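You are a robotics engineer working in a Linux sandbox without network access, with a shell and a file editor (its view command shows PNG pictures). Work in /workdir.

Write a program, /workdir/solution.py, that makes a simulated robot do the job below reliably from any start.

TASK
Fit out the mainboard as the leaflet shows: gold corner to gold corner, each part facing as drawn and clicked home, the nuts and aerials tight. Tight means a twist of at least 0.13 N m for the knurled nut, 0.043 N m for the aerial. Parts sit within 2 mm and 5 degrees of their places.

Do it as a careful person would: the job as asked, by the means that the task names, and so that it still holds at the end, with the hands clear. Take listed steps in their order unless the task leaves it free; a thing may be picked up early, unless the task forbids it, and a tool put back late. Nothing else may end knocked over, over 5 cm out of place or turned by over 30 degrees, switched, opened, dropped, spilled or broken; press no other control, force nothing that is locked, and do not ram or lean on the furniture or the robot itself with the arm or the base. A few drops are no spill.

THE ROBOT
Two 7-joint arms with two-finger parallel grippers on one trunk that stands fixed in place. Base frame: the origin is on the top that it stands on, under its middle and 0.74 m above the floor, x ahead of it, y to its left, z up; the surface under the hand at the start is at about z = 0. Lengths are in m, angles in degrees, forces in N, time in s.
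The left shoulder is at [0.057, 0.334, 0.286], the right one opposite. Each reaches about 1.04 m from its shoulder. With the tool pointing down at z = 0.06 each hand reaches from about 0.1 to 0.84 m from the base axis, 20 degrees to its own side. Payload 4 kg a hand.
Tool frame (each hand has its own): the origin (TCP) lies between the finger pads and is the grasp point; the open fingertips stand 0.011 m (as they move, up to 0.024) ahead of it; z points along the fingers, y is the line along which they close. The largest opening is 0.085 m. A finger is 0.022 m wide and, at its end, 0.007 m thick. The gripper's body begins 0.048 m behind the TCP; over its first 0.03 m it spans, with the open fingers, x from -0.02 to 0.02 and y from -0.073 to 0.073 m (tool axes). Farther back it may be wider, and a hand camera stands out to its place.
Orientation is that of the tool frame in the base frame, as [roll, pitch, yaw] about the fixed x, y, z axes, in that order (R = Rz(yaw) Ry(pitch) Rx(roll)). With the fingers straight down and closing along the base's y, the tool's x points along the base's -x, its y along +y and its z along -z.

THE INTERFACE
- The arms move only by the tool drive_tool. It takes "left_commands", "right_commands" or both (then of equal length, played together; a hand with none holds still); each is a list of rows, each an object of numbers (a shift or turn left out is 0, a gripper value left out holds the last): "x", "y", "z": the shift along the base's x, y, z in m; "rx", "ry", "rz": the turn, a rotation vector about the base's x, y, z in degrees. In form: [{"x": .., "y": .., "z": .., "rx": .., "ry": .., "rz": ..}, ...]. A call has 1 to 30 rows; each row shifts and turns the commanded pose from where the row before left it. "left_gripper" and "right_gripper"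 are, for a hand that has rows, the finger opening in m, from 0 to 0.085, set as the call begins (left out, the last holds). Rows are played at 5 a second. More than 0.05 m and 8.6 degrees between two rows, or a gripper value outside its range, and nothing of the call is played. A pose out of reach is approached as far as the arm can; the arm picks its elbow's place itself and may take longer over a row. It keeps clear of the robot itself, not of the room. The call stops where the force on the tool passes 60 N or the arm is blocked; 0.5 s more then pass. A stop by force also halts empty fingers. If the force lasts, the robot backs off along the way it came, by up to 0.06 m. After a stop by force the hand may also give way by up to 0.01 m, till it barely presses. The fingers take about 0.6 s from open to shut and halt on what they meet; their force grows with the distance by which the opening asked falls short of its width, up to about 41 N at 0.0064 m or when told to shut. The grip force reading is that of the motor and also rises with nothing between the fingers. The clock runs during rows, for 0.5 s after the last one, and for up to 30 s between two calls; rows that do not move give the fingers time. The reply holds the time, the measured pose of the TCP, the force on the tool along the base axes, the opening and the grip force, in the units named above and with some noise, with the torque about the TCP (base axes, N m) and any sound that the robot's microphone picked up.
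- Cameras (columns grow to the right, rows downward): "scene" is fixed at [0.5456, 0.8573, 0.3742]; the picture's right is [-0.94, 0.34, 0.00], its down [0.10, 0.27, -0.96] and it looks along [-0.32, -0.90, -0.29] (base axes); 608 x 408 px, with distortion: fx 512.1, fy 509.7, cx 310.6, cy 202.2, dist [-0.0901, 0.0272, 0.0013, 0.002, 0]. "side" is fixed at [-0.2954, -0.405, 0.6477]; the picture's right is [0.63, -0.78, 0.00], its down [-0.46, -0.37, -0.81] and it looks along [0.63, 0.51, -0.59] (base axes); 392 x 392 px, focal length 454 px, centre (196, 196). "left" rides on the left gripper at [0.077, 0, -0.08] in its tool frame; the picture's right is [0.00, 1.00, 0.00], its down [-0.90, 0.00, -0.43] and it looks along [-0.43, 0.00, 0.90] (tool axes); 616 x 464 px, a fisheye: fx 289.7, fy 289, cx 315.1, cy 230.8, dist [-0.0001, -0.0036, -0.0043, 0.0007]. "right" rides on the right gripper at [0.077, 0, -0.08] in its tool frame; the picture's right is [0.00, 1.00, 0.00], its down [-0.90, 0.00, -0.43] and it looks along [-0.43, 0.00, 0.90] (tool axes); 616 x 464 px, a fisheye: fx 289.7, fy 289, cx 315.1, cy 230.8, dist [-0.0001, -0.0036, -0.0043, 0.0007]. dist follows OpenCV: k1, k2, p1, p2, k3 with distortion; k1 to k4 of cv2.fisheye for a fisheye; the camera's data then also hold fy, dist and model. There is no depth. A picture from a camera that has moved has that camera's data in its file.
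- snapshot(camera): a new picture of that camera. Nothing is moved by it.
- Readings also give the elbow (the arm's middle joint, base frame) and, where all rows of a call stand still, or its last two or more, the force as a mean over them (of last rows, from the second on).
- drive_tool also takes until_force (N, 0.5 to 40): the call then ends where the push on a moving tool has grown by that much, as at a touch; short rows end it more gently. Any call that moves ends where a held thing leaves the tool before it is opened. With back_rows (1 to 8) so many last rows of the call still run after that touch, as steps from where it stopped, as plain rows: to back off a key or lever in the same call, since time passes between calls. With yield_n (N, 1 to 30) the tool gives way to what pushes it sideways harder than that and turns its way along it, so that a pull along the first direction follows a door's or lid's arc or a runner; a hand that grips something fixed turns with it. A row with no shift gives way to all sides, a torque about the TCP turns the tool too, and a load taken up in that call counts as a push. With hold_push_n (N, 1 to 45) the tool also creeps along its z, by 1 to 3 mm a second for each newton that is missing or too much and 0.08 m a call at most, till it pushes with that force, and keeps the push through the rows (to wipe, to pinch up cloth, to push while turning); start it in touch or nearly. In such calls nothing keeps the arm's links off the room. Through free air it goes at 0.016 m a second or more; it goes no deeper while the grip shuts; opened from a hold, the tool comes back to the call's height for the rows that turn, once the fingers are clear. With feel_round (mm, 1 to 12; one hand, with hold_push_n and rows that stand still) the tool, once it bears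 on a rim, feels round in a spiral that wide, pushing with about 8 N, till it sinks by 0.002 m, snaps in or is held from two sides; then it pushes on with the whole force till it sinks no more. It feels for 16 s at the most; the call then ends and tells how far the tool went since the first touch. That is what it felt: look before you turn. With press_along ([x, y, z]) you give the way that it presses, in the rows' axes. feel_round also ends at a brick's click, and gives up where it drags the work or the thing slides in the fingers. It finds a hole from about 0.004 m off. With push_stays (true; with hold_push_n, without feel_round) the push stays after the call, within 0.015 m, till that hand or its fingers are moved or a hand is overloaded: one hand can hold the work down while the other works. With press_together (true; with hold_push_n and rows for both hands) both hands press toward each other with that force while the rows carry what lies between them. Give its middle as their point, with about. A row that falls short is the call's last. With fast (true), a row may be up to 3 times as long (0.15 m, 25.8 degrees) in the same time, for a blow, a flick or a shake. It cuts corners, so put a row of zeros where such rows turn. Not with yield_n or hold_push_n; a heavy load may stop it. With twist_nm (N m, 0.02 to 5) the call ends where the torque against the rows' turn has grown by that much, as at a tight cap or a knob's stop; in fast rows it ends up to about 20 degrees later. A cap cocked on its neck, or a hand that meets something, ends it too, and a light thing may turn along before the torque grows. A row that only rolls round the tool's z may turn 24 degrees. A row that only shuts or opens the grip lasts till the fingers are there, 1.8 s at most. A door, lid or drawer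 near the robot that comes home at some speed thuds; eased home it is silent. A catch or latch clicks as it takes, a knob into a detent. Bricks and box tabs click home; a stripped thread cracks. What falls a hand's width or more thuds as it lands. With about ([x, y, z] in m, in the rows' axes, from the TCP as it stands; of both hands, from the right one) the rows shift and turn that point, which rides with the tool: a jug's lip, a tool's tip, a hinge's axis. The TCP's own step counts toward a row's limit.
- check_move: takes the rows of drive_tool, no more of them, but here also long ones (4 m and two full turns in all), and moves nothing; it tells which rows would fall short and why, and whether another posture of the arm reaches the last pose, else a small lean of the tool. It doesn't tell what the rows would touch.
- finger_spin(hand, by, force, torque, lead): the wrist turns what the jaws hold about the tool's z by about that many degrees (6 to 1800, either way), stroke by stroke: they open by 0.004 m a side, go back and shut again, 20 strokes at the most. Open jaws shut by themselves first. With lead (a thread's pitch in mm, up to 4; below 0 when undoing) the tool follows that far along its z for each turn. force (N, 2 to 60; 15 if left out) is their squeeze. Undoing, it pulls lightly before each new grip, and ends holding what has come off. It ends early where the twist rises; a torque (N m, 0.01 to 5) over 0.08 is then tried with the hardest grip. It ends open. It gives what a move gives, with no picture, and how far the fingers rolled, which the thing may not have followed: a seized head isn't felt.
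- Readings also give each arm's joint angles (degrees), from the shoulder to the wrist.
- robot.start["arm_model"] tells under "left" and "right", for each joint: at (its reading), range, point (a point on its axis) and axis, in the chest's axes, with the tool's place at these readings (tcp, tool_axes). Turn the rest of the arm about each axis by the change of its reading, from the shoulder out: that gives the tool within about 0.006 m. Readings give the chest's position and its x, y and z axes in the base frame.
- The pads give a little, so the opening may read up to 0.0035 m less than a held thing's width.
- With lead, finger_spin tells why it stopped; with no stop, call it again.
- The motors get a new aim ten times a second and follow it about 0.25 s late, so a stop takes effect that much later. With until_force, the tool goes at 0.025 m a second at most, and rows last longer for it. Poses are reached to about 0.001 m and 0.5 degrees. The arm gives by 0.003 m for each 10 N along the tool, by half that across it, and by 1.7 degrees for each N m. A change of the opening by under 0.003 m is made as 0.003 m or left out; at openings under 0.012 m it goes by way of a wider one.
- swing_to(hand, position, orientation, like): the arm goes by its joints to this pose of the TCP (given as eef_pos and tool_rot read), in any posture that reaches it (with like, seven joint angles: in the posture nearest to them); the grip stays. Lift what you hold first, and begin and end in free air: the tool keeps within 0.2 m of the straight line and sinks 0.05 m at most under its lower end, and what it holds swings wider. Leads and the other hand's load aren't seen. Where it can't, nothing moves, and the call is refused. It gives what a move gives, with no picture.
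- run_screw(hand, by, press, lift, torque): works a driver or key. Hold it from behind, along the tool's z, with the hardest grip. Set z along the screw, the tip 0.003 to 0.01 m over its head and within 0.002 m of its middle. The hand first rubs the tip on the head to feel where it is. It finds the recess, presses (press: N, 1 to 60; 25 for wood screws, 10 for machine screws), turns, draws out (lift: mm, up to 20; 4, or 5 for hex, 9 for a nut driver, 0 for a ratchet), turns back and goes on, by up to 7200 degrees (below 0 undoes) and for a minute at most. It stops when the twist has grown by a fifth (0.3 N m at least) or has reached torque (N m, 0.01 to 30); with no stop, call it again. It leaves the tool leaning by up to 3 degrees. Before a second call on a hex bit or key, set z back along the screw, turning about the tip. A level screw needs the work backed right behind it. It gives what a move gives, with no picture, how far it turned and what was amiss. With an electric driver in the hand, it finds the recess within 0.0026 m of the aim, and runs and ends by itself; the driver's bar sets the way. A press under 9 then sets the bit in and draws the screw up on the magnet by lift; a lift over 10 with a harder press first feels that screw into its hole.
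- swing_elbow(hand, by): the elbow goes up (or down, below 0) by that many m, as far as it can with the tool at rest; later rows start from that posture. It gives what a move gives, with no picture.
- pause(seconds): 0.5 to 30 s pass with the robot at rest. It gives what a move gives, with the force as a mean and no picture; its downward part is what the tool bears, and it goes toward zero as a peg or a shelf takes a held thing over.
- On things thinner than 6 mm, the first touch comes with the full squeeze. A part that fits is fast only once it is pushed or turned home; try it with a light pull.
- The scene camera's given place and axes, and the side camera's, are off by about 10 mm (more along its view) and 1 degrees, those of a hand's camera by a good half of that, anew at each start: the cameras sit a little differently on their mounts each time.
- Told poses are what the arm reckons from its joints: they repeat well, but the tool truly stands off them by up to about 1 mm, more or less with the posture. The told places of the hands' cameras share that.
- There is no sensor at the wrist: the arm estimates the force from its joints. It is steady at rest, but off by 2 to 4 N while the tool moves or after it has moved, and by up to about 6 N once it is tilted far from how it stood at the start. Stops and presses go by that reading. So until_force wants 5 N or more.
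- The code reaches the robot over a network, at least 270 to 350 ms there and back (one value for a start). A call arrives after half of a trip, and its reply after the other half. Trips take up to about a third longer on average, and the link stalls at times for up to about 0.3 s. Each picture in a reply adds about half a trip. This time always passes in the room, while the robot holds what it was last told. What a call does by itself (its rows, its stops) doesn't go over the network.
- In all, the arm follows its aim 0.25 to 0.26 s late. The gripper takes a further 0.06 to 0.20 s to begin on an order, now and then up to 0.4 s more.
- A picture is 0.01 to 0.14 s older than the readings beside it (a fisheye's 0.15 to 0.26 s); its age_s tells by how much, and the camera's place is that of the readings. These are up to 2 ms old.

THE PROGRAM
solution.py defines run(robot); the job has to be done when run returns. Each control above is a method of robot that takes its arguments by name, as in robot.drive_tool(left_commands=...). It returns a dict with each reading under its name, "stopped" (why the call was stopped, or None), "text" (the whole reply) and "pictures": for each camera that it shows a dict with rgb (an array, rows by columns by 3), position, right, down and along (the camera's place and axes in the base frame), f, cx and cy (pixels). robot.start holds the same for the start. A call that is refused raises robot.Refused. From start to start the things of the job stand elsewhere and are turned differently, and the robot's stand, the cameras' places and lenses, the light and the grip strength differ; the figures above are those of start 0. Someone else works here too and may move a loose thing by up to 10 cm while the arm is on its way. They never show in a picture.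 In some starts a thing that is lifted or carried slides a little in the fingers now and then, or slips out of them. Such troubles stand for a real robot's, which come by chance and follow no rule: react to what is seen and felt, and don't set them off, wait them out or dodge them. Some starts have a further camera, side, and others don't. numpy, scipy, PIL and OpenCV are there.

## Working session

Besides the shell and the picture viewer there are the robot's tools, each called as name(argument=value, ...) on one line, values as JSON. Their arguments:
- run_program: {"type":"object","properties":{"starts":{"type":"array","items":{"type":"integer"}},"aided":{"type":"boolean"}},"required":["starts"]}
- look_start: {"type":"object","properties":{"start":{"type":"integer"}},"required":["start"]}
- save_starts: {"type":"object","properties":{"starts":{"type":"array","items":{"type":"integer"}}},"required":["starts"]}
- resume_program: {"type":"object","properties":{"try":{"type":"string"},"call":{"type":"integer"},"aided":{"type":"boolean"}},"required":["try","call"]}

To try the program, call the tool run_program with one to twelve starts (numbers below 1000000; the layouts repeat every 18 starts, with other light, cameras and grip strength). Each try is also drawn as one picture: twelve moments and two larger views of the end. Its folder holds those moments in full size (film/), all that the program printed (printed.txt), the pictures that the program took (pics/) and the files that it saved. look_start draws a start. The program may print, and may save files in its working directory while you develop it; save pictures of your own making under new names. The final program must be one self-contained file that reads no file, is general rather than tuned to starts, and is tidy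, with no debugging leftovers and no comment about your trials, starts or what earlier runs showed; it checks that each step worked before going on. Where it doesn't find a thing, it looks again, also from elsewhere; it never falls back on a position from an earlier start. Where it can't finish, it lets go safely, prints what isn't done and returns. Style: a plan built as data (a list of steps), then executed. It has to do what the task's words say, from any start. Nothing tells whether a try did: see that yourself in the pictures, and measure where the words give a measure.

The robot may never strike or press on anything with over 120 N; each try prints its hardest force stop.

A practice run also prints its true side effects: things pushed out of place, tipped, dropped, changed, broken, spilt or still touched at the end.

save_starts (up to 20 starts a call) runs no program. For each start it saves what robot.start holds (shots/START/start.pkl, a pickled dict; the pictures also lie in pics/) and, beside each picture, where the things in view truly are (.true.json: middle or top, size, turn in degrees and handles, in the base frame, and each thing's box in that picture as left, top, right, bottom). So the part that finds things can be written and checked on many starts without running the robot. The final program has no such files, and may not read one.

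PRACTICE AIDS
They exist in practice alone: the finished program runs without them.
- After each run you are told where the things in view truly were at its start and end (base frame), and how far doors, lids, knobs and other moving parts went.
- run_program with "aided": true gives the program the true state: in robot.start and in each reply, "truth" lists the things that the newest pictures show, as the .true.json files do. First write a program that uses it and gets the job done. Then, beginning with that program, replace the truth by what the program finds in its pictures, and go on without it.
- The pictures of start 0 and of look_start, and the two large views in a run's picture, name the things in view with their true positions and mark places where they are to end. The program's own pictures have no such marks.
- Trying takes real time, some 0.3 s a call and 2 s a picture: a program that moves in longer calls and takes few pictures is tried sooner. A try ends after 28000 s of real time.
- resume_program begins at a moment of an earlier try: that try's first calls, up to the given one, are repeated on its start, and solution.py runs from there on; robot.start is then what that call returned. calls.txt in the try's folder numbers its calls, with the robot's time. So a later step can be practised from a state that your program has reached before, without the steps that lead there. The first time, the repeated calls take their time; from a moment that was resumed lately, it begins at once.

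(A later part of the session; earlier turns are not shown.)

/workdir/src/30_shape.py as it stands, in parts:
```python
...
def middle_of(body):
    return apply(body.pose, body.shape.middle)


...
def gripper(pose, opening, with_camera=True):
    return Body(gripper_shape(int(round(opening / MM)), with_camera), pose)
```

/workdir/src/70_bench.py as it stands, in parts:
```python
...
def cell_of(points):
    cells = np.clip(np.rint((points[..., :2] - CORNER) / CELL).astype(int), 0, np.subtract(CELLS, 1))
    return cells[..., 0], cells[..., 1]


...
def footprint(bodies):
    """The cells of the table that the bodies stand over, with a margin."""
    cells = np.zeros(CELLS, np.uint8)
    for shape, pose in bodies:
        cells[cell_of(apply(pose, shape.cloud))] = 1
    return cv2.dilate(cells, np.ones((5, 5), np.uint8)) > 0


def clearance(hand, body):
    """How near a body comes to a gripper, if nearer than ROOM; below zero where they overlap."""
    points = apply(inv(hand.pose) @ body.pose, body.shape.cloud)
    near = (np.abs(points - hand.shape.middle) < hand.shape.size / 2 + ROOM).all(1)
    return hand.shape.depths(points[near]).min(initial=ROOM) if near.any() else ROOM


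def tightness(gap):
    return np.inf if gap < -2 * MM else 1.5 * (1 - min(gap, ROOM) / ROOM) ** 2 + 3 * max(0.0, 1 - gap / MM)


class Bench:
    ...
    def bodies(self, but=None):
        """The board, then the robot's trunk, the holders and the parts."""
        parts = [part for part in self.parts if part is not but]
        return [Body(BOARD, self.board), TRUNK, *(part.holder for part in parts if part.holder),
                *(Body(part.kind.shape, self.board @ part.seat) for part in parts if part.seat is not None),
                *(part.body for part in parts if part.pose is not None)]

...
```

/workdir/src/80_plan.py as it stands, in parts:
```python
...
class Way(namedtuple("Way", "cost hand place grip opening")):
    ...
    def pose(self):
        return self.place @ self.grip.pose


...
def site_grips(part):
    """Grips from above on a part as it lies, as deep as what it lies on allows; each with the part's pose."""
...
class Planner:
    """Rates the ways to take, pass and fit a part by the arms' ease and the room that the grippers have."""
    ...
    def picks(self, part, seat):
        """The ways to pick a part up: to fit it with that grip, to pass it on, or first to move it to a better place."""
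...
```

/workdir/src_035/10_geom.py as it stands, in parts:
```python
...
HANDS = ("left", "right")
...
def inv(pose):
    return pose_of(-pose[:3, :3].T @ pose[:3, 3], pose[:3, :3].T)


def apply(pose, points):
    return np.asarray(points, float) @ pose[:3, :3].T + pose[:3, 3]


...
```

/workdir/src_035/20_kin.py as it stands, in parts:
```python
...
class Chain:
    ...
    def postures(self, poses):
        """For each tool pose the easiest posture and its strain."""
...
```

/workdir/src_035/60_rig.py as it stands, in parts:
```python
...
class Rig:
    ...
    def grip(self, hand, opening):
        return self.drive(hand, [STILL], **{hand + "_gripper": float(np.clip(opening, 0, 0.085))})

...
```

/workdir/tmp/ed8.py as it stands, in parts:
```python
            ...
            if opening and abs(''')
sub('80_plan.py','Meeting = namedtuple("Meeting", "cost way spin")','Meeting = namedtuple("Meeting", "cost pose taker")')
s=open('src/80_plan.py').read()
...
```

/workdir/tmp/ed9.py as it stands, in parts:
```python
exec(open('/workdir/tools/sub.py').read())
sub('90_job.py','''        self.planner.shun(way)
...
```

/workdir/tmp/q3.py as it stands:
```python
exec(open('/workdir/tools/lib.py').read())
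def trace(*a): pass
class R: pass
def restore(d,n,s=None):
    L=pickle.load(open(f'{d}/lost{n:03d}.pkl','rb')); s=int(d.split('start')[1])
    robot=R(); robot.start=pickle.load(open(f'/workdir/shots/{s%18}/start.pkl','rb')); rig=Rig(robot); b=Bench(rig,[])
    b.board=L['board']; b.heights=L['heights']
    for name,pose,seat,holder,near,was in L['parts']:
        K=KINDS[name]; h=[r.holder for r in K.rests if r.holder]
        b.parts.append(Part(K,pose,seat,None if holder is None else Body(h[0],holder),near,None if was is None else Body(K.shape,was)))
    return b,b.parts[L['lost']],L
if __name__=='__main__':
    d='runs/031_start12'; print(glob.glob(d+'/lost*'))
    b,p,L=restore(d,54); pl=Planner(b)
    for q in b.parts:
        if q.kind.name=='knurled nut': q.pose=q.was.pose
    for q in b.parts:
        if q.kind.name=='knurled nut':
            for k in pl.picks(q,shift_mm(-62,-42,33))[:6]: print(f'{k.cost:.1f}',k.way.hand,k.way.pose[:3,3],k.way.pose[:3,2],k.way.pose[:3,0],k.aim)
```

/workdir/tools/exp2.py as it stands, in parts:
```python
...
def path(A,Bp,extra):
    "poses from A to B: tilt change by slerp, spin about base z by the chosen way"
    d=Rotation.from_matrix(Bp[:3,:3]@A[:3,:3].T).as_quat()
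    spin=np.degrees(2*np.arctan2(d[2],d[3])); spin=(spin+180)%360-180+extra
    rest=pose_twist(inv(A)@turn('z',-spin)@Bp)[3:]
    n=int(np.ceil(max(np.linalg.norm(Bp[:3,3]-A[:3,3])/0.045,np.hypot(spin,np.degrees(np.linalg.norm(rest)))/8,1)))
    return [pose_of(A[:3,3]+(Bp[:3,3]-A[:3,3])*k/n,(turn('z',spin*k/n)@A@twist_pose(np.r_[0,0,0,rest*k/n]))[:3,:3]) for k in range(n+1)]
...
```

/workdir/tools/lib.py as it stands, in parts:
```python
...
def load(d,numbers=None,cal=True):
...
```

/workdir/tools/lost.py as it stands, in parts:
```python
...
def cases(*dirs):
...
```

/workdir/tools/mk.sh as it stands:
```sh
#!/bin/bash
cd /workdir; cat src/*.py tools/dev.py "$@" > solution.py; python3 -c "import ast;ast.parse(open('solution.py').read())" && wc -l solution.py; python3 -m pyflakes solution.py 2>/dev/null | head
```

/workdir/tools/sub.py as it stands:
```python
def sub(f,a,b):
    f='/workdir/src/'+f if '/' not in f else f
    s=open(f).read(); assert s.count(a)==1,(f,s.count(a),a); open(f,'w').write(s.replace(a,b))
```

run_program(starts=[0,1,3,4], aided=true)

```text
start 0: the program crashed; ended at 714 s after 329 calls; force stops 0; side effects: none; picture: runs/037_start0/film.png
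truly, at the start (base frame, m): mainboard test stand middle [0.195, 0.044, 0.021], turned -91.0 degrees; processor middle [0.468, 0.019, 0.021], turned -90.0 degrees; heat sink middle [0.372, -0.003, 0.019], turned 158.0 degrees; memory module middle [0.293, 0.274, 0.023], turned -90.0 degrees; memory module middle [0.293, 0.316, 0.023], turned -90.0 degrees; graphics card middle [0.462, 0.123, 0.04], turned -90.0 degrees; power module middle [0.383, 0.178, 0.005], turned 85.0 degrees; solid-state drive middle [0.273, 0.36, 0.056], turned -90.0 degrees; boot stick middle [0.359, 0.358, 0.027], turned -90.0 degrees; small fan middle [0.459, -0.171, 0.008], turned 109.0 degrees; knurled nut middle [0.04, -0.084, 0.01], turned 131.0 degrees; aerial middle [0.443, 0.32, 0.041], turned -90.0 degrees; knurled nut middle [0.221, -0.162, 0.01], turned 42.0 degrees; aerial middle [0.418, 0.364, 0.041], turned -90.0 degrees; mainboard leaflet middle [0.614, 0.097, 0.133], turned -91.0 degrees; torn diaphragm middle [0.328, -0.258, 0.007], turned -90.0 degrees
truly, at the end (base frame, m): mainboard test stand middle [0.195, 0.044, 0.021], turned -91.0 degrees; processor middle [0.468, 0.019, 0.021], turned -90.0 degrees; heat sink middle [0.372, -0.003, 0.019], turned 158.0 degrees; memory module middle [0.283, 0.239, 0.004], turned -66.0 degrees; memory module middle [0.293, 0.316, 0.023], turned -90.0 degrees; graphics card middle [0.462, 0.123, 0.04], turned -90.0 degrees; power module middle [0.383, 0.178, 0.005], turned 85.0 degrees; solid-state drive middle [0.273, 0.36, 0.056], turned -90.0 degrees; boot stick middle [0.359, 0.358, 0.027], turned -90.0 degrees; small fan middle [0.459, -0.171, 0.008], turned 109.0 degrees; knurled nut middle [0.04, -0.084, 0.01],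 turned 131.0 degrees; aerial middle [0.443, 0.32, 0.041], turned -90.0 degrees; knurled nut middle [0.221, -0.162, 0.01], turned 42.0 degrees; aerial middle [0.418, 0.364, 0.041], turned -90.0 degrees; lid catch middle [0.236, 0.455, 0.009], turned -90.0 degrees; timer knob middle [0.298, 0.477, 0.007], turned -90.0 degrees
tion.py", line 1986, in carry_out
    if any(self.advance(step) for _ in range(6)):
       ~~~^^^^^^^^^^^^^^^^^^^^^^^^^^^^^^^^^^^^^^
  File "solution.py", line 1986, in <genexpr>
    if any(self.advance(step) for _ in range(6)):
           ~~~~~~~~~~~~^^^^^^
  File "solution.py", line 1968, in advance
    self.pick_up(step)
    ~~~~~~~~~~~~^^^^^^
  File "solution.py", line 1798, in pick_up
    _, part, way, aim, _ = self.choose(step)
                           ~~~~~~~~~~~^^^^^^
  File "solution.py", line 1784, in choose
    picks = by_cost(pick for part in parts if part.pose is not None for pick in self.planner.picks(part, seat))
  File "solution.py", line 1463, in by_cost
    return sorted((option for option in options if option.cost < np.inf), key=lambda option: option.cost)
  File "solution.py", line 1463, in <genexpr>
    return sorted((option for option in options if option.cost < np.inf), key=lambda option: option.cost)
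                                        ^^^^^^^
  File "solution.py", line 1784, in <genexpr>
    picks = by_cost(pick for part in parts if part.pose is not None for pick in self.planner.picks(part, seat))
                                                                                ~~~~~~~~~~~~~~~~~~^^^^^^^^^^^^
  File "solution.py", line 1617, in picks
    aside = by_cost(way for hand in HANDS for way in self.ways(hand, site_grips(part), bodies, TO_TAKE))
  File "solution.py", line 1463, in by_cost
    return sorted((option for option in options if option.cost < np.inf), key=lambda option: option.cost)
  File "solution.py", line 1463, in <genexpr>
    return sorted((option for option in options if option.cost < np.inf), key=lambda option: option.cost)
                                        ^^^^^^^
  File "solution.py", line 1617, in <genexpr>
    aside = by_cost(way for hand in HANDS for way in self.ways(hand, site_grips(part), bodies, TO_TAKE))
                                                     ~~~~~~~~~^^^^^^^^^^^^^^^^^^^^^^^^^^^^^^^^^^^^^^^^^
  File "solution.py", line 1524, in ways
    options = [(place, grip) for place, grip in options if (place @ grip.pose)[2, 2] < -0.45]
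                                                ^^^^^^^
  File "solution.py", line 1478, in site_grips
    for depth in [deepest] * (deepest > -3.5 and approach[2] > -0.6) + [1.5] * (deepest > 4 and approach[2] > -0.6):
                 ~~~~~~~~~~^~~~~~~~~~~~~~~~~~~~~~~~~~~~~~~~~~~~~~~~~
TypeError: can't multiply sequence by non-int of type 'numpy.bool'

start 1: the program crashed; ended at 1053 s after 483 calls; force stops 0; side effects: none; picture: runs/037_start1/film.png
truly, at the start (base frame, m): mainboard test stand middle [0.254, -0.07, 0.021], turned 19.0 degrees; processor middle [0.468, -0.131, 0.021], turned -90.0 degrees; heat sink middle [0.203, -0.264, 0.019], turned -93.0 degrees; memory module middle [0.293, 0.124, 0.023], turned -90.0 degrees; memory module middle [0.293, 0.166, 0.023], turned -90.0 degrees; graphics card middle [0.462, -0.027, 0.04], turned -90.0 degrees; power module middle [0.482, 0.242, 0.009], turned 90.0 degrees; solid-state drive middle [0.273, 0.21, 0.056], turned -90.0 degrees; boot stick middle [0.359, 0.208, 0.027], turned -90.0 degrees; small fan middle [0.465, -0.193, 0.008], turned -23.0 degrees; knurled nut middle [0.457, -0.303, 0.01], turned 119.0 degrees; aerial middle [0.443, 0.17, 0.041], turned -90.0 degrees; knurled nut middle [0.401, -0.308, 0.01], turned -97.0 degrees; aerial middle [0.418, 0.214, 0.041], turned -90.0 degrees; mainboard leaflet middle [0.622, -0.06, 0.133], turned -90.0 degrees; torn diaphragm middle [0.328, -0.408, 0.007], turned -90.0 degrees
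truly, at the end (base frame, m): mainboard test stand middle [0.254, -0.07, 0.021], turned 19.0 degrees; processor middle [0.468, -0.131, 0.021], turned -90.0 degrees; heat sink middle [0.203, -0.264, 0.019], turned -93.0 degrees; memory module middle [0.251, -0.059, 0.037], turned 19.0 degrees; memory module middle [0.298, 0.145, 0.015], turned -90.0 degrees; graphics card middle [0.462, -0.027, 0.04], turned -90.0 degrees; power module middle [0.482, 0.242, 0.009], turned 90.0 degrees; solid-state drive middle [0.273, 0.21, 0.056], turned -90.0 degrees; boot stick middle [0.359, 0.208, 0.027], turned -90.0 degrees; small fan middle [0.465, -0.193, 0.008], turned -23.0 degrees; knurled nut middle [0.457, -0.303, 0.01], turned 119.0 degrees; aerial middle [0.443, 0.17, 0.041], turned -90.0 degrees; knurled nut middle [0.401, -0.308, 0.01], turned -97.0 degrees; aerial middle [0.418, 0.214, 0.041], turned -90.0 degrees; lid catch middle [0.236, 0.305, 0.009], turned -90.0 degrees; timer knob middle [0.298, 0.327, 0.007], turned -90.0 degrees
tion.py", line 1986, in carry_out
    if any(self.advance(step) for _ in range(6)):
       ~~~^^^^^^^^^^^^^^^^^^^^^^^^^^^^^^^^^^^^^^
  File "solution.py", line 1986, in <genexpr>
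    if any(self.advance(step) for _ in range(6)):
           ~~~~~~~~~~~~^^^^^^
  File "solution.py", line 1968, in advance
    self.pick_up(step)
    ~~~~~~~~~~~~^^^^^^
  File "solution.py", line 1798, in pick_up
    _, part, way, aim, _ = self.choose(step)
                           ~~~~~~~~~~~^^^^^^
  File "solution.py", line 1784, in choose
    picks = by_cost(pick for part in parts if part.pose is not None for pick in self.planner.picks(part, seat))
  File "solution.py", line 1463, in by_cost
    return sorted((option for option in options if option.cost < np.inf), key=lambda option: option.cost)
  File "solution.py", line 1463, in <genexpr>
    return sorted((option for option in options if option.cost < np.inf), key=lambda option: option.cost)
                                        ^^^^^^^
  File "solution.py", line 1784, in <genexpr>
    picks = by_cost(pick for part in parts if part.pose is not None for pick in self.planner.picks(part, seat))
                                                                                ~~~~~~~~~~~~~~~~~~^^^^^^^^^^^^
  File "solution.py", line 1617, in picks
    aside = by_cost(way for hand in HANDS for way in self.ways(hand, site_grips(part), bodies, TO_TAKE))
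  File "solution.py", line 1463, in by_cost
    return sorted((option for option in options if option.cost < np.inf), key=lambda option: option.cost)
  File "solution.py", line 1463, in <genexpr>
    return sorted((option for option in options if option.cost < np.inf), key=lambda option: option.cost)
                                        ^^^^^^^
  File "solution.py", line 1617, in <genexpr>
    aside = by_cost(way for hand in HANDS for way in self.ways(hand, site_grips(part), bodies, TO_TAKE))
                                                     ~~~~~~~~~^^^^^^^^^^^^^^^^^^^^^^^^^^^^^^^^^^^^^^^^^
  File "solution.py", line 1524, in ways
    options = [(place, grip) for place, grip in options if (place @ grip.pose)[2, 2] < -0.45]
                                                ^^^^^^^
  File "solution.py", line 1478, in site_grips
    for depth in [deepest] * (deepest > -3.5 and approach[2] > -0.6) + [1.5] * (deepest > 4 and approach[2] > -0.6):
                 ~~~~~~~~~~^~~~~~~~~~~~~~~~~~~~~~~~~~~~~~~~~~~~~~~~~
TypeError: can't multiply sequence by non-int of type 'numpy.bool'

start 3: the program crashed; ended at 726 s after 324 calls; force stops 0; side effects: none; picture: runs/037_start3/film.png
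truly, at the start (base frame, m): mainboard test stand middle [0.303, -0.06, 0.021], turned -91.0 degrees; processor middle [0.47, -0.133, 0.021], turned -95.0 degrees; heat sink middle [0.087, -0.155, 0.019], turned 169.0 degrees; memory module middle [0.293, 0.124, 0.023], turned -90.0 degrees; memory module middle [0.293, 0.166, 0.023], turned -90.0 degrees; graphics card middle [0.462, -0.027, 0.04], turned -90.0 degrees; power module middle [0.344, 0.267, 0.005], turned -107.0 degrees; solid-state drive middle [0.273, 0.21, 0.056], turned -90.0 degrees; boot stick middle [0.359, 0.208, 0.027], turned -90.0 degrees; small fan middle [0.283, -0.252, 0.008], turned 71.0 degrees; knurled nut middle [0.442, -0.216, 0.01], turned 119.0 degrees; aerial middle [0.443, 0.17, 0.041], turned -90.0 degrees; knurled nut middle [0.159, -0.007, 0.01], turned -84.0 degrees; aerial middle [0.418, 0.214, 0.041], turned -90.0 degrees; mainboard leaflet middle [0.622, -0.059, 0.133], turned -89.0 degrees; display module middle [0.426, 0.38, 0.007], turned -90.0 degrees
truly, at the end (base frame, m): mainboard test stand middle [0.303, -0.06, 0.021], turned -91.0 degrees; processor middle [0.47, -0.133, 0.021], turned -95.0 degrees; heat sink middle [0.087, -0.155, 0.019], turned 169.0 degrees; memory module middle [0.295, 0.09, 0.006], turned -89.0 degrees; memory module middle [0.293, 0.166, 0.023], turned -90.0 degrees; graphics card middle [0.462, -0.027, 0.04], turned -90.0 degrees; power module middle [0.344, 0.267, 0.005], turned -107.0 degrees; solid-state drive middle [0.273, 0.21, 0.056], turned -90.0 degrees; boot stick middle [0.359, 0.208, 0.027], turned -90.0 degrees; small fan middle [0.283, -0.252, 0.008], turned 71.0 degrees; knurled nut middle [0.442, -0.216, 0.01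], turned 119.0 degrees; aerial middle [0.443, 0.17, 0.041], turned -90.0 degrees; knurled nut middle [0.159, -0.007, 0.01], turned -84.0 degrees; aerial middle [0.418, 0.214, 0.041], turned -90.0 degrees; timer knob middle [0.298, 0.327, 0.007], turned -90.0 degrees; lid catch middle [0.236, 0.35, 0.009], turned -90.0 degrees
tion.py", line 1986, in carry_out
    if any(self.advance(step) for _ in range(6)):
       ~~~^^^^^^^^^^^^^^^^^^^^^^^^^^^^^^^^^^^^^^
  File "solution.py", line 1986, in <genexpr>
    if any(self.advance(step) for _ in range(6)):
           ~~~~~~~~~~~~^^^^^^
  File "solution.py", line 1968, in advance
    self.pick_up(step)
    ~~~~~~~~~~~~^^^^^^
  File "solution.py", line 1798, in pick_up
    _, part, way, aim, _ = self.choose(step)
                           ~~~~~~~~~~~^^^^^^
  File "solution.py", line 1784, in choose
    picks = by_cost(pick for part in parts if part.pose is not None for pick in self.planner.picks(part, seat))
  File "solution.py", line 1463, in by_cost
    return sorted((option for option in options if option.cost < np.inf), key=lambda option: option.cost)
  File "solution.py", line 1463, in <genexpr>
    return sorted((option for option in options if option.cost < np.inf), key=lambda option: option.cost)
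                                        ^^^^^^^
  File "solution.py", line 1784, in <genexpr>
    picks = by_cost(pick for part in parts if part.pose is not None for pick in self.planner.picks(part, seat))
                                                                                ~~~~~~~~~~~~~~~~~~^^^^^^^^^^^^
  File "solution.py", line 1617, in picks
    aside = by_cost(way for hand in HANDS for way in self.ways(hand, site_grips(part), bodies, TO_TAKE))
  File "solution.py", line 1463, in by_cost
    return sorted((option for option in options if option.cost < np.inf), key=lambda option: option.cost)
  File "solution.py", line 1463, in <genexpr>
    return sorted((option for option in options if option.cost < np.inf), key=lambda option: option.cost)
                                        ^^^^^^^
  File "solution.py", line 1617, in <genexpr>
    aside = by_cost(way for hand in HANDS for way in self.ways(hand, site_grips(part), bodies, TO_TAKE))
                                                     ~~~~~~~~~^^^^^^^^^^^^^^^^^^^^^^^^^^^^^^^^^^^^^^^^^
  File "solution.py", line 1524, in ways
    options = [(place, grip) for place, grip in options if (place @ grip.pose)[2, 2] < -0.45]
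                                                ^^^^^^^
  File "solution.py", line 1478, in site_grips
    for depth in [deepest] * (deepest > -3.5 and approach[2] > -0.6) + [1.5] * (deepest > 4 and approach[2] > -0.6):
                 ~~~~~~~~~~^~~~~~~~~~~~~~~~~~~~~~~~~~~~~~~~~~~~~~~~~
TypeError: can't multiply sequence by non-int of type 'numpy.bool'

start 4: the program crashed; ended at 717 s after 327 calls; force stops 0; side effects: none; picture: runs/037_start4/film.png
truly, at the start (base frame, m): mainboard test stand middle [0.275, -0.005, 0.021], turned -92.0 degrees; processor middle [0.468, -0.081, 0.021], turned -90.0 degrees; heat sink middle [0.283, -0.242, 0.019], turned -93.0 degrees; memory module middle [0.293, 0.174, 0.023], turned -90.0 degrees; memory module middle [0.293, 0.216, 0.023], turned -90.0 degrees; graphics card middle [0.462, 0.023, 0.04], turned -90.0 degrees; power module middle [0.487, 0.341, 0.005], turned 119.0 degrees; solid-state drive middle [0.273, 0.26, 0.056], turned -90.0 degrees; boot stick middle [0.359, 0.258, 0.027], turned -90.0 degrees; small fan middle [0.41, -0.218, 0.008], turned 126.0 degrees; knurled nut middle [0.492, -0.283, 0.01], turned -165.0 degrees; aerial middle [0.443, 0.22, 0.041], turned -90.0 degrees; knurled nut middle [0.144, -0.201, 0.01], turned -44.0 degrees; aerial middle [0.418, 0.264, 0.041], turned -90.0 degrees; mainboard leaflet middle [0.615, -0.017, 0.133], turned -90.0 degrees; torn diaphragm middle [0.328, -0.358, 0.007], turned -90.0 degrees
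truly, at the end (base frame, m): mainboard test stand middle [0.275, -0.005, 0.021], turned -92.0 degrees; processor middle [0.468, -0.081, 0.021], turned -90.0 degrees; heat sink middle [0.283, -0.242, 0.019], turned -93.0 degrees; memory module middle [0.301, 0.149, 0.008], turned 90.0 degrees; memory module middle [0.293, 0.216, 0.023], turned -90.0 degrees; graphics card middle [0.462, 0.023, 0.04], turned -90.0 degrees; power module middle [0.487, 0.341, 0.005], turned 119.0 degrees; solid-state drive middle [0.273, 0.26, 0.056], turned -90.0 degrees; boot stick middle [0.359, 0.258, 0.027], turned -90.0 degrees; small fan middle [0.41, -0.218, 0.008], turned 126.0 degrees; knurled nut middle [0.492, -0.283, 0.01], turned -165.0 degrees; aerial middle [0.443, 0.22, 0.041], turned -90.0 degrees; knurled nut middle [0.144, -0.201, 0.01], turned -44.0 degrees; aerial middle [0.418, 0.264, 0.041], turned -90.0 degrees; lid catch middle [0.236, 0.355, 0.009], turned -90.0 degrees; timer knob middle [0.298, 0.377, 0.007], turned -90.0 degrees
tion.py", line 1986, in carry_out
    if any(self.advance(step) for _ in range(6)):
       ~~~^^^^^^^^^^^^^^^^^^^^^^^^^^^^^^^^^^^^^^
  File "solution.py", line 1986, in <genexpr>
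    if any(self.advance(step) for _ in range(6)):
           ~~~~~~~~~~~~^^^^^^
  File "solution.py", line 1968, in advance
    self.pick_up(step)
    ~~~~~~~~~~~~^^^^^^
  File "solution.py", line 1798, in pick_up
    _, part, way, aim, _ = self.choose(step)
                           ~~~~~~~~~~~^^^^^^
  File "solution.py", line 1784, in choose
    picks = by_cost(pick for part in parts if part.pose is not None for pick in self.planner.picks(part, seat))
  File "solution.py", line 1463, in by_cost
    return sorted((option for option in options if option.cost < np.inf), key=lambda option: option.cost)
  File "solution.py", line 1463, in <genexpr>
    return sorted((option for option in options if option.cost < np.inf), key=lambda option: option.cost)
                                        ^^^^^^^
  File "solution.py", line 1784, in <genexpr>
    picks = by_cost(pick for part in parts if part.pose is not None for pick in self.planner.picks(part, seat))
                                                                                ~~~~~~~~~~~~~~~~~~^^^^^^^^^^^^
  File "solution.py", line 1617, in picks
    aside = by_cost(way for hand in HANDS for way in self.ways(hand, site_grips(part), bodies, TO_TAKE))
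  File "solution.py", line 1463, in by_cost
    return sorted((option for option in options if option.cost < np.inf), key=lambda option: option.cost)
  File "solution.py", line 1463, in <genexpr>
    return sorted((option for option in options if option.cost < np.inf), key=lambda option: option.cost)
                                        ^^^^^^^
  File "solution.py", line 1617, in <genexpr>
    aside = by_cost(way for hand in HANDS for way in self.ways(hand, site_grips(part), bodies, TO_TAKE))
                                                     ~~~~~~~~~^^^^^^^^^^^^^^^^^^^^^^^^^^^^^^^^^^^^^^^^^
  File "solution.py", line 1524, in ways
    options = [(place, grip) for place, grip in options if (place @ grip.pose)[2, 2] < -0.45]
                                                ^^^^^^^
  File "solution.py", line 1478, in site_grips
    for depth in [deepest] * (deepest > -3.5 and approach[2] > -0.6) + [1.5] * (deepest > 4 and approach[2] > -0.6):
                 ~~~~~~~~~~^~~~~~~~~~~~~~~~~~~~~~~~~~~~~~~~~~~~~~~~~
TypeError: can't multiply sequence by non-int of type 'numpy.bool'
```

```bash
cd /workdir && python3 - <<'E'
exec(open('/workdir/tools/sub.py').read())
sub('80_plan.py','''            for depth in [deepest] * (deepest > -3.5 and approach[2] > -0.6) + [1.5] * (deepest > 4 and approach[2] > -0.6):
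                cost = 3 * abs(lean) + max(0.0, -depth / 3) + (depth < deepest)
''','''            if deepest < -3.5 or approach[2] < -0.6:
                continue
            for depth in (deepest, 1.5) if deepest > 4 else (deepest,):
                cost = 3 * abs(lean) + max(0.0, -depth / 3) + float(depth < deepest)
''')
E
cat > tools/evp.py <<'E'
"offline picks for found drops: python3 tools/evp.py glob [cases]"
exec(open('/workdir/tools/lost.py').read())
import multiprocessing as mp
C=cases(*sorted(sum((glob.glob('runs/'+g) for g in sys.argv[1].split(',')),[])))
def one(k):
    c=C[k]; b,p,L=restore(c['d'],c['n'])
    if not os.path.exists(f'tmp/ev{k}.pkl'): return f'{k} -'
    p.pose=pickle.load(open(f'tmp/ev{k}.pkl','rb')); b.heights[footprint([p.body])]=0; t0=time.process_time()
    P=Planner(b).picks(p,L['seat'])
    return f"{k:2d} {p.kind.name[:6]} {(middle_of(p.body)*1000).round()} n{len(P)} "+" | ".join(f"{q.aim} {q.cost:.1f} ({q.way.cost:.1f}) {q.way.hand[0]} w{q.way.grip.width*1000:.0f}" for q in P[:2])+f" {time.process_time()-t0:.0f}s"
if __name__=='__main__':
    with mp.Pool(2) as P:
        for o in P.imap(one,list(map(int,sys.argv[2:])) or range(len(C))): print(o,flush=True)
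E
export OMP_NUM_THREADS=1 OPENBLAS_NUM_THREADS=1; python3 tools/evp.py '035_*'
```

```text
 0 proces [ 380. -177.   11.] n4 fit 4.2 (1.9) r w35 | fit 4.6 (2.2) r w35 0s
 1 heat s [ 295. -152.   47.] n80 fit 0.0 (0.0) r w54 | fit 0.0 (0.0) r w54 1s
 2 knurle [ 168. -123.    9.] n5 move 25.1 (12.1) l w28 | move 25.3 (12.3) l w28 4s
 3 knurle [ 109. -161.    8.] n6 pass 10.0 (3.4) l w13 | pass 10.7 (4.4) l w13 6s
 4 fan [219. -32.  51.] n4 fit 4.4 (3.3) r w50 | fit 4.4 (3.3) r w50 0s
 5 memory [ 276. -126.   29.] n8 pass 8.6 (1.7) l w34 | pass 8.8 (1.7) l w34 8s
 6 memory [284. -91.  26.] n0  2s
 7 proces [349.  17.  29.] n8 fit 1.1 (0.2) l w35 | fit 2.2 (0.3) r w35 0s
 8 heat s [329.  87.  48.] n76 fit 0.0 (0.0) l w54 | fit 0.0 (0.0) l w54 1s
 9 knurle [264.  80.  33.] n48 fit 0.3 (0.1) l w20 | fit 0.3 (0.1) l w20 0s
10 knurle [284.  73.  74.] n8 pass 8.8 (1.6) r w13 | pass 8.8 (1.5) r w13 8s
11 fan [144.  34.   8.] n32 fit 1.3 (1.1) l w50 | fit 1.3 (1.1) l w50 0s
12 -
13 heat s [ 292. -233.   19.] n60 fit 1.8 (1.0) r w54 | fit 1.8 (1.0) r w54 1s
14 knurle [ 207. -182.    9.] n5 move 15.5 (2.5) r w20 | move 16.0 (2.2) r w20 4s
15 knurle [ 143. -268.    8.] n5 move 21.3 (7.0) l w20 | move 22.2 (8.9) l w13 3s
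16 fan [ 354. -107.   37.] n48 fit 0.2 (0.0) r w50 | fit 0.2 (0.0) r w50 0s
17 memory [327. -39.  25.] n13 pass 18.4 (10.0) r w34 | pass 18.4 (11.2) l w34 8s
18 memory [325. -68.  28.] n8 pass 9.4 (1.6) r w34 | pass 9.8 (1.6) r w34 8s
19 memory [ 381. -263.    3.] n8 pass 7.8 (0.0) r w34 | pass 8.1 (0.0) r w34 7s
20 power  [ 424. -135.   12.] n8 pass 8.8 (2.5) l w51 | pass 9.3 (2.5) l w51 8s
21 graphi [486. -28.   9.] n13 pass 12.8 (3.9) r w64 | pass 12.9 (3.6) r w64 6s
22 proces [460. -31.  21.] n4 fit 2.5 (0.9) r w35 | fit 2.8 (1.1) l w35 0s
23 proces [417. -20.   3.] n4 fit 4.9 (1.9) l w35 | fit 5.0 (1.8) r w35 0s
24 heat s [ 117. -159.   19.] n36 fit 2.6 (2.1) l w54 | fit 2.6 (2.1) l w54 0s
25 knurle [237.   3.  32.] n8 pass 11.6 (0.4) r w13 | pass 11.7 (0.4) r w13 13s
26 knurle [ 271. -108.    9.] n8 pass 7.7 (1.3) r w13 | pass 8.0 (1.7) r w13 8s
27 knurle [364.  24.  17.] n5 move 27.2 (13.6) r w20 | move 27.6 (13.4) r w20 4s
28 fan [ 222. -138.    7.] n40 fit 2.0 (1.6) l w50 | fit 2.0 (1.6) l w50 0s
29 fan [ 377. -159.    7.] n8 pass 10.8 (0.8) r w50 | pass 10.9 (0.8) r w50 10s
30 memory [276. 103.  30.] n8 pass 8.6 (1.8) r w34 | pass 8.8 (1.8) r w34 7s
31 memory [292. 265.  22.] n12 fit 12.5 (5.7) r w7 | fit 12.7 (5.9) r w7 1s
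32 power  [334. -16.  30.] n8 pass 8.7 (0.0) r w38 | pass 9.1 (0.2) r w38 7s
33 graphi [403.  11.  14.] n8 pass 8.7 (0.3) l w64 | pass 9.0 (0.9) l w64 4s
```

```bash
cd /workdir && cat > tmp/r5.py <<'E'
exec(open('/workdir/tools/lost.py').read())
C=cases(*sorted(glob.glob('runs/'+sys.argv[1])))
for k in map(int,sys.argv[2:]):
    c=C[k]; b,p,L=restore(c['d'],c['n']); p.pose=pickle.load(open(f'tmp/ev{k}.pkl','rb')); b.heights[footprint([p.body])]=0
    print(k,'in board frame',apply(inv(b.board),middle_of(p.body))*1000,'axis',p.pose[:3,2],(inv(b.board)@p.pose)[:3,2]); rows=[]
    G=[(pl,g) for pl,g in site_grips(p) if (pl@g.pose)[2,2]<-0.45]; bodies=b.bodies()
    S={h:b.rig.chains[h].postures([pl@g.pose for pl,g in G])[1] for h in HANDS}
    for i,(pl,g) in enumerate(G):
        hand=gripper(pl@g.pose,g.width+0.006); pts=apply(hand.pose,hand.shape.cloud[::7])
        un=12*np.clip((b.heights[cell_of(pts)]-pts[:,2])/0.01+0.3,0,1).mean()
        cl=[(round(clearance(hand,x)*1000,1),j) for j,x in enumerate(bodies)]
        rows.append((min(min(S['left'][i],S['right'][i]),20)+un+sum(min(tightness(x/1000),20) for x,_ in cl)+g.cost,f"w{g.width*1000:.0f} dir{hand.pose[:3,2]} z{hand.pose[2,3]*1000:.0f} c{g.cost:.1f} L{S['left'][i]:.1f} R{S['right'][i]:.1f} unk{un:.1f} {sorted(cl)[:2]}"))
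    for r in sorted(rows)[:6]: print('  ',r[1].replace('np.float64',''))
E
python3 tmp/r5.py '035_*' 2 27 17
```

```text
2 in board frame [  16.7  -104.67    8.56] axis [-0.11 -0.97  0.22] [ 0.97 -0.06  0.23]
   w28 dir[ 0.48 -0.25 -0.84] z27 c1.6 L1.8 R2.3 unk0.0 [((0.5), 0), ((2.9), 18)]
   w28 dir[ 0.48 -0.25 -0.84] z27 c1.6 L2.3 R2.4 unk0.0 [((0.5), 0), ((2.9), 18)]
   w28 dir[ 0.69 -0.24 -0.69] z26 c2.6 L2.4 R1.9 unk0.0 [((-0.5), 1), ((2.9), 18)]
   w28 dir[ 0.69 -0.24 -0.69] z26 c2.6 L2.0 R1.9 unk0.0 [((-0.5), 1), ((2.9), 18)]
   w28 dir[ 0.23 -0.24 -0.94] z30 c1.8 L1.5 R1.8 unk0.0 [((-1.2), 0), ((2.9), 18)]
   w28 dir[ 0.23 -0.24 -0.94] z30 c1.8 L1.9 R2.2 unk0.0 [((-1.2), 0), ((2.9), 18)]
27 in board frame [113.11 -24.29  16.63] axis [0.77 0.61 0.2 ] [0.82 0.53 0.2 ]
   w20 dir[ 0.2   0.16 -0.97] z40 c1.8 L0.3 R0.1 unk0.0 [((-1.7), 0), ((2.9), 19)]
   w20 dir[ 0.2   0.16 -0.97] z40 c1.8 L1.0 R0.1 unk0.0 [((-1.7), 0), ((2.9), 19)]
   w20 dir[ 0.39  0.31 -0.87] z36 c1.6 L1.0 R0.6 unk0.0 [((-1.7), 0), ((2.9), 19)]
   w20 dir[ 0.39  0.31 -0.87] z36 c1.6 L1.7 R1.1 unk0.0 [((-1.7), 0), ((2.9), 19)]
   w28 dir[ 0.55 -0.46 -0.69] z34 c2.7 Linf R3.2 unk0.0 [((-1.4), 0), ((2.9), 19)]
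   w20 dir[ 0. -0. -1.] z34 c0.0 L0.0 R0.8 unk0.0 [((-3.4), 0), ((2.9), 19)]
17 in board frame [-19.68   8.52  25.  ] axis [-0.02  0.94  0.33] [-0.94  0.    0.33]
   w34 dir[-0.27  0.31 -0.91] z44 c0.8 L1.3 R0.0 unk0.0 [((-3.3), 0), ((3.0), 16)]
   w34 dir[-0.01  0.33 -0.94] z45 c1.0 L1.2 R0.1 unk0.0 [((-3.3), 0), ((3.0), 16)]
   w34 dir[-0.01  0.33 -0.94] z45 c1.0 L1.2 R0.1 unk0.0 [((-3.3), 0), ((3.0), 16)]
   w34 dir[-0.01  0.33 -0.94] z42 c0.0 L1.3 R1.5 unk0.0 [((-3.2), 0), ((3.0), 16)]
   w34 dir[-0.01  0.33 -0.94] z42 c0.0 L1.3 R1.6 unk0.0 [((-3.2), 0), ((3.0), 16)]
   w34 dir[-0.01  0.33 -0.94] z42 c0.0 L1.2 R0.1 unk0.0 [((-3.3), 0), ((1.3), 9)]
```

```bash
cd /workdir && bash tools/mk.sh tools/drop.py
```

```text
2101 solution.py
```

run_program(starts=[0,1,3,4], aided=true)

```text
start 0: the program ran to its end; ended at 5710 s after 2431 calls; force stops 0; side effects: none; picture: runs/038_start0/film.png
truly, at the start (base frame, m): mainboard test stand middle [0.195, 0.044, 0.021], turned -91.0 degrees; processor middle [0.468, 0.019, 0.021], turned -90.0 degrees; heat sink middle [0.372, -0.003, 0.019], turned 158.0 degrees; memory module middle [0.293, 0.274, 0.023], turned -90.0 degrees; memory module middle [0.293, 0.316, 0.023], turned -90.0 degrees; graphics card middle [0.462, 0.123, 0.04], turned -90.0 degrees; power module middle [0.383, 0.178, 0.005], turned 85.0 degrees; solid-state drive middle [0.273, 0.36, 0.056], turned -90.0 degrees; boot stick middle [0.359, 0.358, 0.027], turned -90.0 degrees; small fan middle [0.459, -0.171, 0.008], turned 109.0 degrees; knurled nut middle [0.04, -0.084, 0.01], turned 131.0 degrees; aerial middle [0.443, 0.32, 0.041], turned -90.0 degrees; knurled nut middle [0.221, -0.162, 0.01], turned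 42.0 degrees; aerial middle [0.418, 0.364, 0.041], turned -90.0 degrees; mainboard leaflet middle [0.614, 0.097, 0.133], turned -91.0 degrees; torn diaphragm middle [0.328, -0.258, 0.007], turned -90.0 degrees
truly, at the end (base frame, m): mainboard test stand middle [0.195, 0.044, 0.021], turned -91.0 degrees; processor middle [0.468, 0.019, 0.021], turned -90.0 degrees; heat sink middle [0.372, -0.003, 0.019], turned 159.0 degrees; memory module middle [0.282, 0.234, 0.004], turned -64.0 degrees; memory module middle [0.268, 0.258, 0.016], turned -90.0 degrees; graphics card middle [0.118, 0.099, 0.054], turned -91.0 degrees; power module middle [0.229, -0.019, 0.039], turned 89.0 degrees; solid-state drive middle [0.31, 0.019, 0.019], turned -11.0 degrees; boot stick middle [0.359, 0.358, 0.027], turned -90.0 degrees; small fan middle [0.459, -0.171, 0.008], turned 109.0 degrees; knurled nut middle [0.04, -0.084, 0.01], turned 131.0 degrees; aerial middle [0.443, 0.32, 0.041], turned -90.0 degrees; knurled nut middle [0.221, -0.162, 0.01], turned 42.0 degrees; aerial middle [0.418, 0.364, 0.041], turned -90.0 degrees; air valve middle [0.298, 0.535, 0.018], turned -90.0 degrees; air filter middle [0.298, 0.59, 0.01], turned -90.0 degrees
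memory module: forced drop
memory module: forced drop
memory module: no hand can take it
memory module: no hand can take it
memory module: no hand can take it
memory module: no hand can take it
memory module: no hand can take it
memory module: no hand can take it
memory module: no hand can take it
memory module: no hand can take it
memory module: no hand can take it
memory module: no hand can take it
memory module: no hand can take it
memory module: no hand can take it
memory module: no hand can take it
memory module: no hand can take it
memory module: no hand can take it
memory module: no hand can take it
power module: forced drop
graphics card: forced drop
drive: forced drop
drive: no hand can take it
drive: no hand can take it
drive: no hand can take it
drive: no hand can take it
drive: no hand can take it
drive: no hand can take it
drive: no hand can take it
drive: no hand can take it
Not done: memory module, memory module, drive

start 1: the program ran to its end; ended at 4568 s after 2035 calls; force stops 0; side effects: none; picture: runs/038_start1/film.png
truly, at the start (base frame, m): mainboard test stand middle [0.254, -0.07, 0.021], turned 19.0 degrees; processor middle [0.468, -0.131, 0.021], turned -90.0 degrees; heat sink middle [0.203, -0.264, 0.019], turned -93.0 degrees; memory module middle [0.293, 0.124, 0.023], turned -90.0 degrees; memory module middle [0.293, 0.166, 0.023], turned -90.0 degrees; graphics card middle [0.462, -0.027, 0.04], turned -90.0 degrees; power module middle [0.482, 0.242, 0.009], turned 90.0 degrees; solid-state drive middle [0.273, 0.21, 0.056], turned -90.0 degrees; boot stick middle [0.359, 0.208, 0.027], turned -90.0 degrees; small fan middle [0.465, -0.193, 0.008], turned -23.0 degrees; knurled nut middle [0.457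, -0.303, 0.01], turned 119.0 degrees; aerial middle [0.443, 0.17, 0.041], turned -90.0 degrees; knurled nut middle [0.401, -0.308, 0.01], turned -97.0 degrees; aerial middle [0.418, 0.214, 0.041], turned -90.0 degrees; mainboard leaflet middle [0.622, -0.06, 0.133], turned -90.0 degrees; torn diaphragm middle [0.328, -0.408, 0.007], turned -90.0 degrees
truly, at the end (base frame, m): mainboard test stand middle [0.255, -0.07, 0.021], turned 19.0 degrees; processor middle [0.468, -0.131, 0.021], turned -90.0 degrees; heat sink middle [0.203, -0.264, 0.019], turned -93.0 degrees; memory module middle [0.251, -0.059, 0.037], turned 19.0 degrees; memory module middle [0.274, -0.051, 0.037], turned 19.0 degrees; graphics card middle [0.229, -0.162, 0.054], turned 19.0 degrees; power module middle [0.303, -0.017, 0.039], turned 18.0 degrees; solid-state drive middle [0.321, 0.177, 0.026], turned 129.0 degrees; boot stick middle [0.376, -0.087, 0.043], turned 19.0 degrees; small fan middle [0.465, -0.193, 0.008], turned -23.0 degrees; knurled nut middle [0.457, -0.303, 0.01], turned 119.0 degrees; aerial middle [0.15, -0.118, 0.069], turned -80.0 degrees; knurled nut middle [0.401, -0.308, 0.01], turned -97.0 degrees; aerial middle [0.127, -0.048, 0.069], turned -124.0 degrees; transformer middle [0.363, 0.487, 0.019], turned -90.0 degrees; relay middle [0.298, 0.497, 0.01], turned -90.0 degrees
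memory module: forced drop
memory module: forced drop
memory module: stopped in row 6 (left hand): the held thing left the tool
power module: forced drop
graphics card: forced drop
drive: forced drop
drive: it does not go home
drive: it does not go home
drive: it does not go home
drive: it is no longer where it was
drive: the fingers did not get it
drive: the fingers did not get it
drive: the fingers did not get it
drive: the fingers did not get it
boot stick: forced drop
aerial: forced drop
aerial: forced drop
aerial: it does not sit as it should
Not done: drive

start 3: the program ran to its end; ended at 5347 s after 2270 calls; force stops 0; side effects: none; picture: runs/038_start3/film.png
truly, at the start (base frame, m): mainboard test stand middle [0.303, -0.06, 0.021], turned -91.0 degrees; processor middle [0.47, -0.133, 0.021], turned -95.0 degrees; heat sink middle [0.087, -0.155, 0.019], turned 169.0 degrees; memory module middle [0.293, 0.124, 0.023], turned -90.0 degrees; memory module middle [0.293, 0.166, 0.023], turned -90.0 degrees; graphics card middle [0.462, -0.027, 0.04], turned -90.0 degrees; power module middle [0.344, 0.267, 0.005], turned -107.0 degrees; solid-state drive middle [0.273, 0.21, 0.056], turned -90.0 degrees; boot stick middle [0.359, 0.208, 0.027], turned -90.0 degrees; small fan middle [0.283, -0.252, 0.008], turned 71.0 degrees; knurled nut middle [0.442, -0.216, 0.01], turned 119.0 degrees; aerial middle [0.443, 0.17, 0.041], turned -90.0 degrees; knurled nut middle [0.159, -0.007, 0.01], turned -84.0 degrees; aerial middle [0.418, 0.214, 0.041], turned -90.0 degrees; mainboard leaflet middle [0.622, -0.059, 0.133], turned -89.0 degrees; display module middle [0.426, 0.38, 0.007], turned -90.0 degrees
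truly, at the end (base frame, m): mainboard test stand middle [0.303, -0.06, 0.021], turned -91.0 degrees; processor middle [0.47, -0.133, 0.021], turned -95.0 degrees; heat sink middle [0.087, -0.155, 0.019], turned 169.0 degrees; memory module middle [0.296, 0.088, 0.007], turned -91.0 degrees; memory module middle [0.315, -0.06, 0.037], turned -91.0 degrees; graphics card middle [0.411, -0.003, 0.02], turned -89.0 degrees; power module middle [0.337, -0.123, 0.039], turned 89.0 degrees; solid-state drive middle [0.284, 0.107, 0.028], turned -90.0 degrees; boot stick middle [0.359, 0.208, 0.027], turned -90.0 degrees; small fan middle [0.283, -0.252, 0.008], turned 71.0 degrees; knurled nut middle [0.442, -0.216, 0.01], turned 119.0 degrees; aerial middle [0.443, 0.17, 0.041], turned -90.0 degrees; knurled nut middle [0.159, -0.007, 0.01], turned -84.0 degrees; aerial middle [0.418, 0.214, 0.041], turned -90.0 degrees; transformer middle [0.363, 0.487, 0.019], turned -90.0 degrees; relay middle [0.298, 0.497, 0.01], turned -90.0 degrees
memory module: forced drop
memory module: forced drop
memory module: the fingers did not get it
memory module: no hand can take it
memory module: no hand can take it
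memory module: no hand can take it
memory module: no hand can take it
memory module: no hand can take it
memory module: no hand can take it
memory module: no hand can take it
memory module: no hand can take it
memory module: no hand can take it
power module: forced drop
graphics card: forced drop
graphics card: no hand can take it
graphics card: no hand can take it
graphics card: no hand can take it
graphics card: no hand can take it
graphics card: no hand can take it
graphics card: no hand can take it
graphics card: no hand can take it
graphics card: no hand can take it
drive: forced drop
drive: it is no longer where it was
drive: it is no longer where it was
drive: it is no longer where it was
drive: the fingers did not get it
drive: it is no longer where it was
drive: it is no longer where it was
drive: the left hand is 8 mm and 2 degrees from where it should be
drive: the left hand is 7 mm and 1 degrees from where it should be
Not done: memory module, graphics card, drive

start 4: the program ran to its end; ended at 4664 s after 2031 calls; force stops 0; side effects: none; picture: runs/038_start4/film.png
truly, at the start (base frame, m): mainboard test stand middle [0.275, -0.005, 0.021], turned -92.0 degrees; processor middle [0.468, -0.081, 0.021], turned -90.0 degrees; heat sink middle [0.283, -0.242, 0.019], turned -93.0 degrees; memory module middle [0.293, 0.174, 0.023], turned -90.0 degrees; memory module middle [0.293, 0.216, 0.023], turned -90.0 degrees; graphics card middle [0.462, 0.023, 0.04], turned -90.0 degrees; power module middle [0.487, 0.341, 0.005], turned 119.0 degrees; solid-state drive middle [0.273, 0.26, 0.056], turned -90.0 degrees; boot stick middle [0.359, 0.258, 0.027], turned -90.0 degrees; small fan middle [0.41, -0.218, 0.008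], turned 126.0 degrees; knurled nut middle [0.492, -0.283, 0.01], turned -165.0 degrees; aerial middle [0.443, 0.22, 0.041], turned -90.0 degrees; knurled nut middle [0.144, -0.201, 0.01], turned -44.0 degrees; aerial middle [0.418, 0.264, 0.041], turned -90.0 degrees; mainboard leaflet middle [0.615, -0.017, 0.133], turned -90.0 degrees; torn diaphragm middle [0.328, -0.358, 0.007], turned -90.0 degrees
truly, at the end (base frame, m): mainboard test stand middle [0.275, -0.005, 0.021], turned -92.0 degrees; processor middle [0.468, -0.081, 0.021], turned -90.0 degrees; heat sink middle [0.283, -0.242, 0.019], turned -93.0 degrees; memory module middle [0.287, -0.005, 0.037], turned -92.0 degrees; memory module middle [0.286, -0.03, 0.037], turned -92.0 degrees; graphics card middle [0.198, 0.051, 0.054], turned -92.0 degrees; power module middle [0.308, -0.069, 0.039], turned 88.0 degrees; solid-state drive middle [0.281, 0.052, 0.031], turned 88.0 degrees; boot stick middle [0.217, -0.113, 0.043], turned 89.0 degrees; small fan middle [0.41, -0.218, 0.008], turned 126.0 degrees; knurled nut middle [0.492, -0.283, 0.01], turned -165.0 degrees; aerial middle [0.34, 0.108, 0.069], turned -103.0 degrees; knurled nut middle [0.144, -0.201, 0.01], turned -44.0 degrees; aerial middle [0.266, 0.11, 0.069], turned -9.0 degrees; transformer middle [0.363, 0.537, 0.019], turned -90.0 degrees; relay middle [0.298, 0.547, 0.01], turned -90.0 degrees
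memory module: forced drop
memory module: forced drop
power module: forced drop
graphics card: forced drop
drive: forced drop
drive: it is no longer where it was
drive: it is no longer where it was
drive: it is no longer where it was
drive: no hand can take it
drive: no hand can take it
drive: no hand can take it
drive: no hand can take it
drive: no hand can take it
boot stick: forced drop
aerial: forced drop
aerial: forced drop
aerial: it does not get tight
aerial: it is no longer where it was
Not done: drive
```

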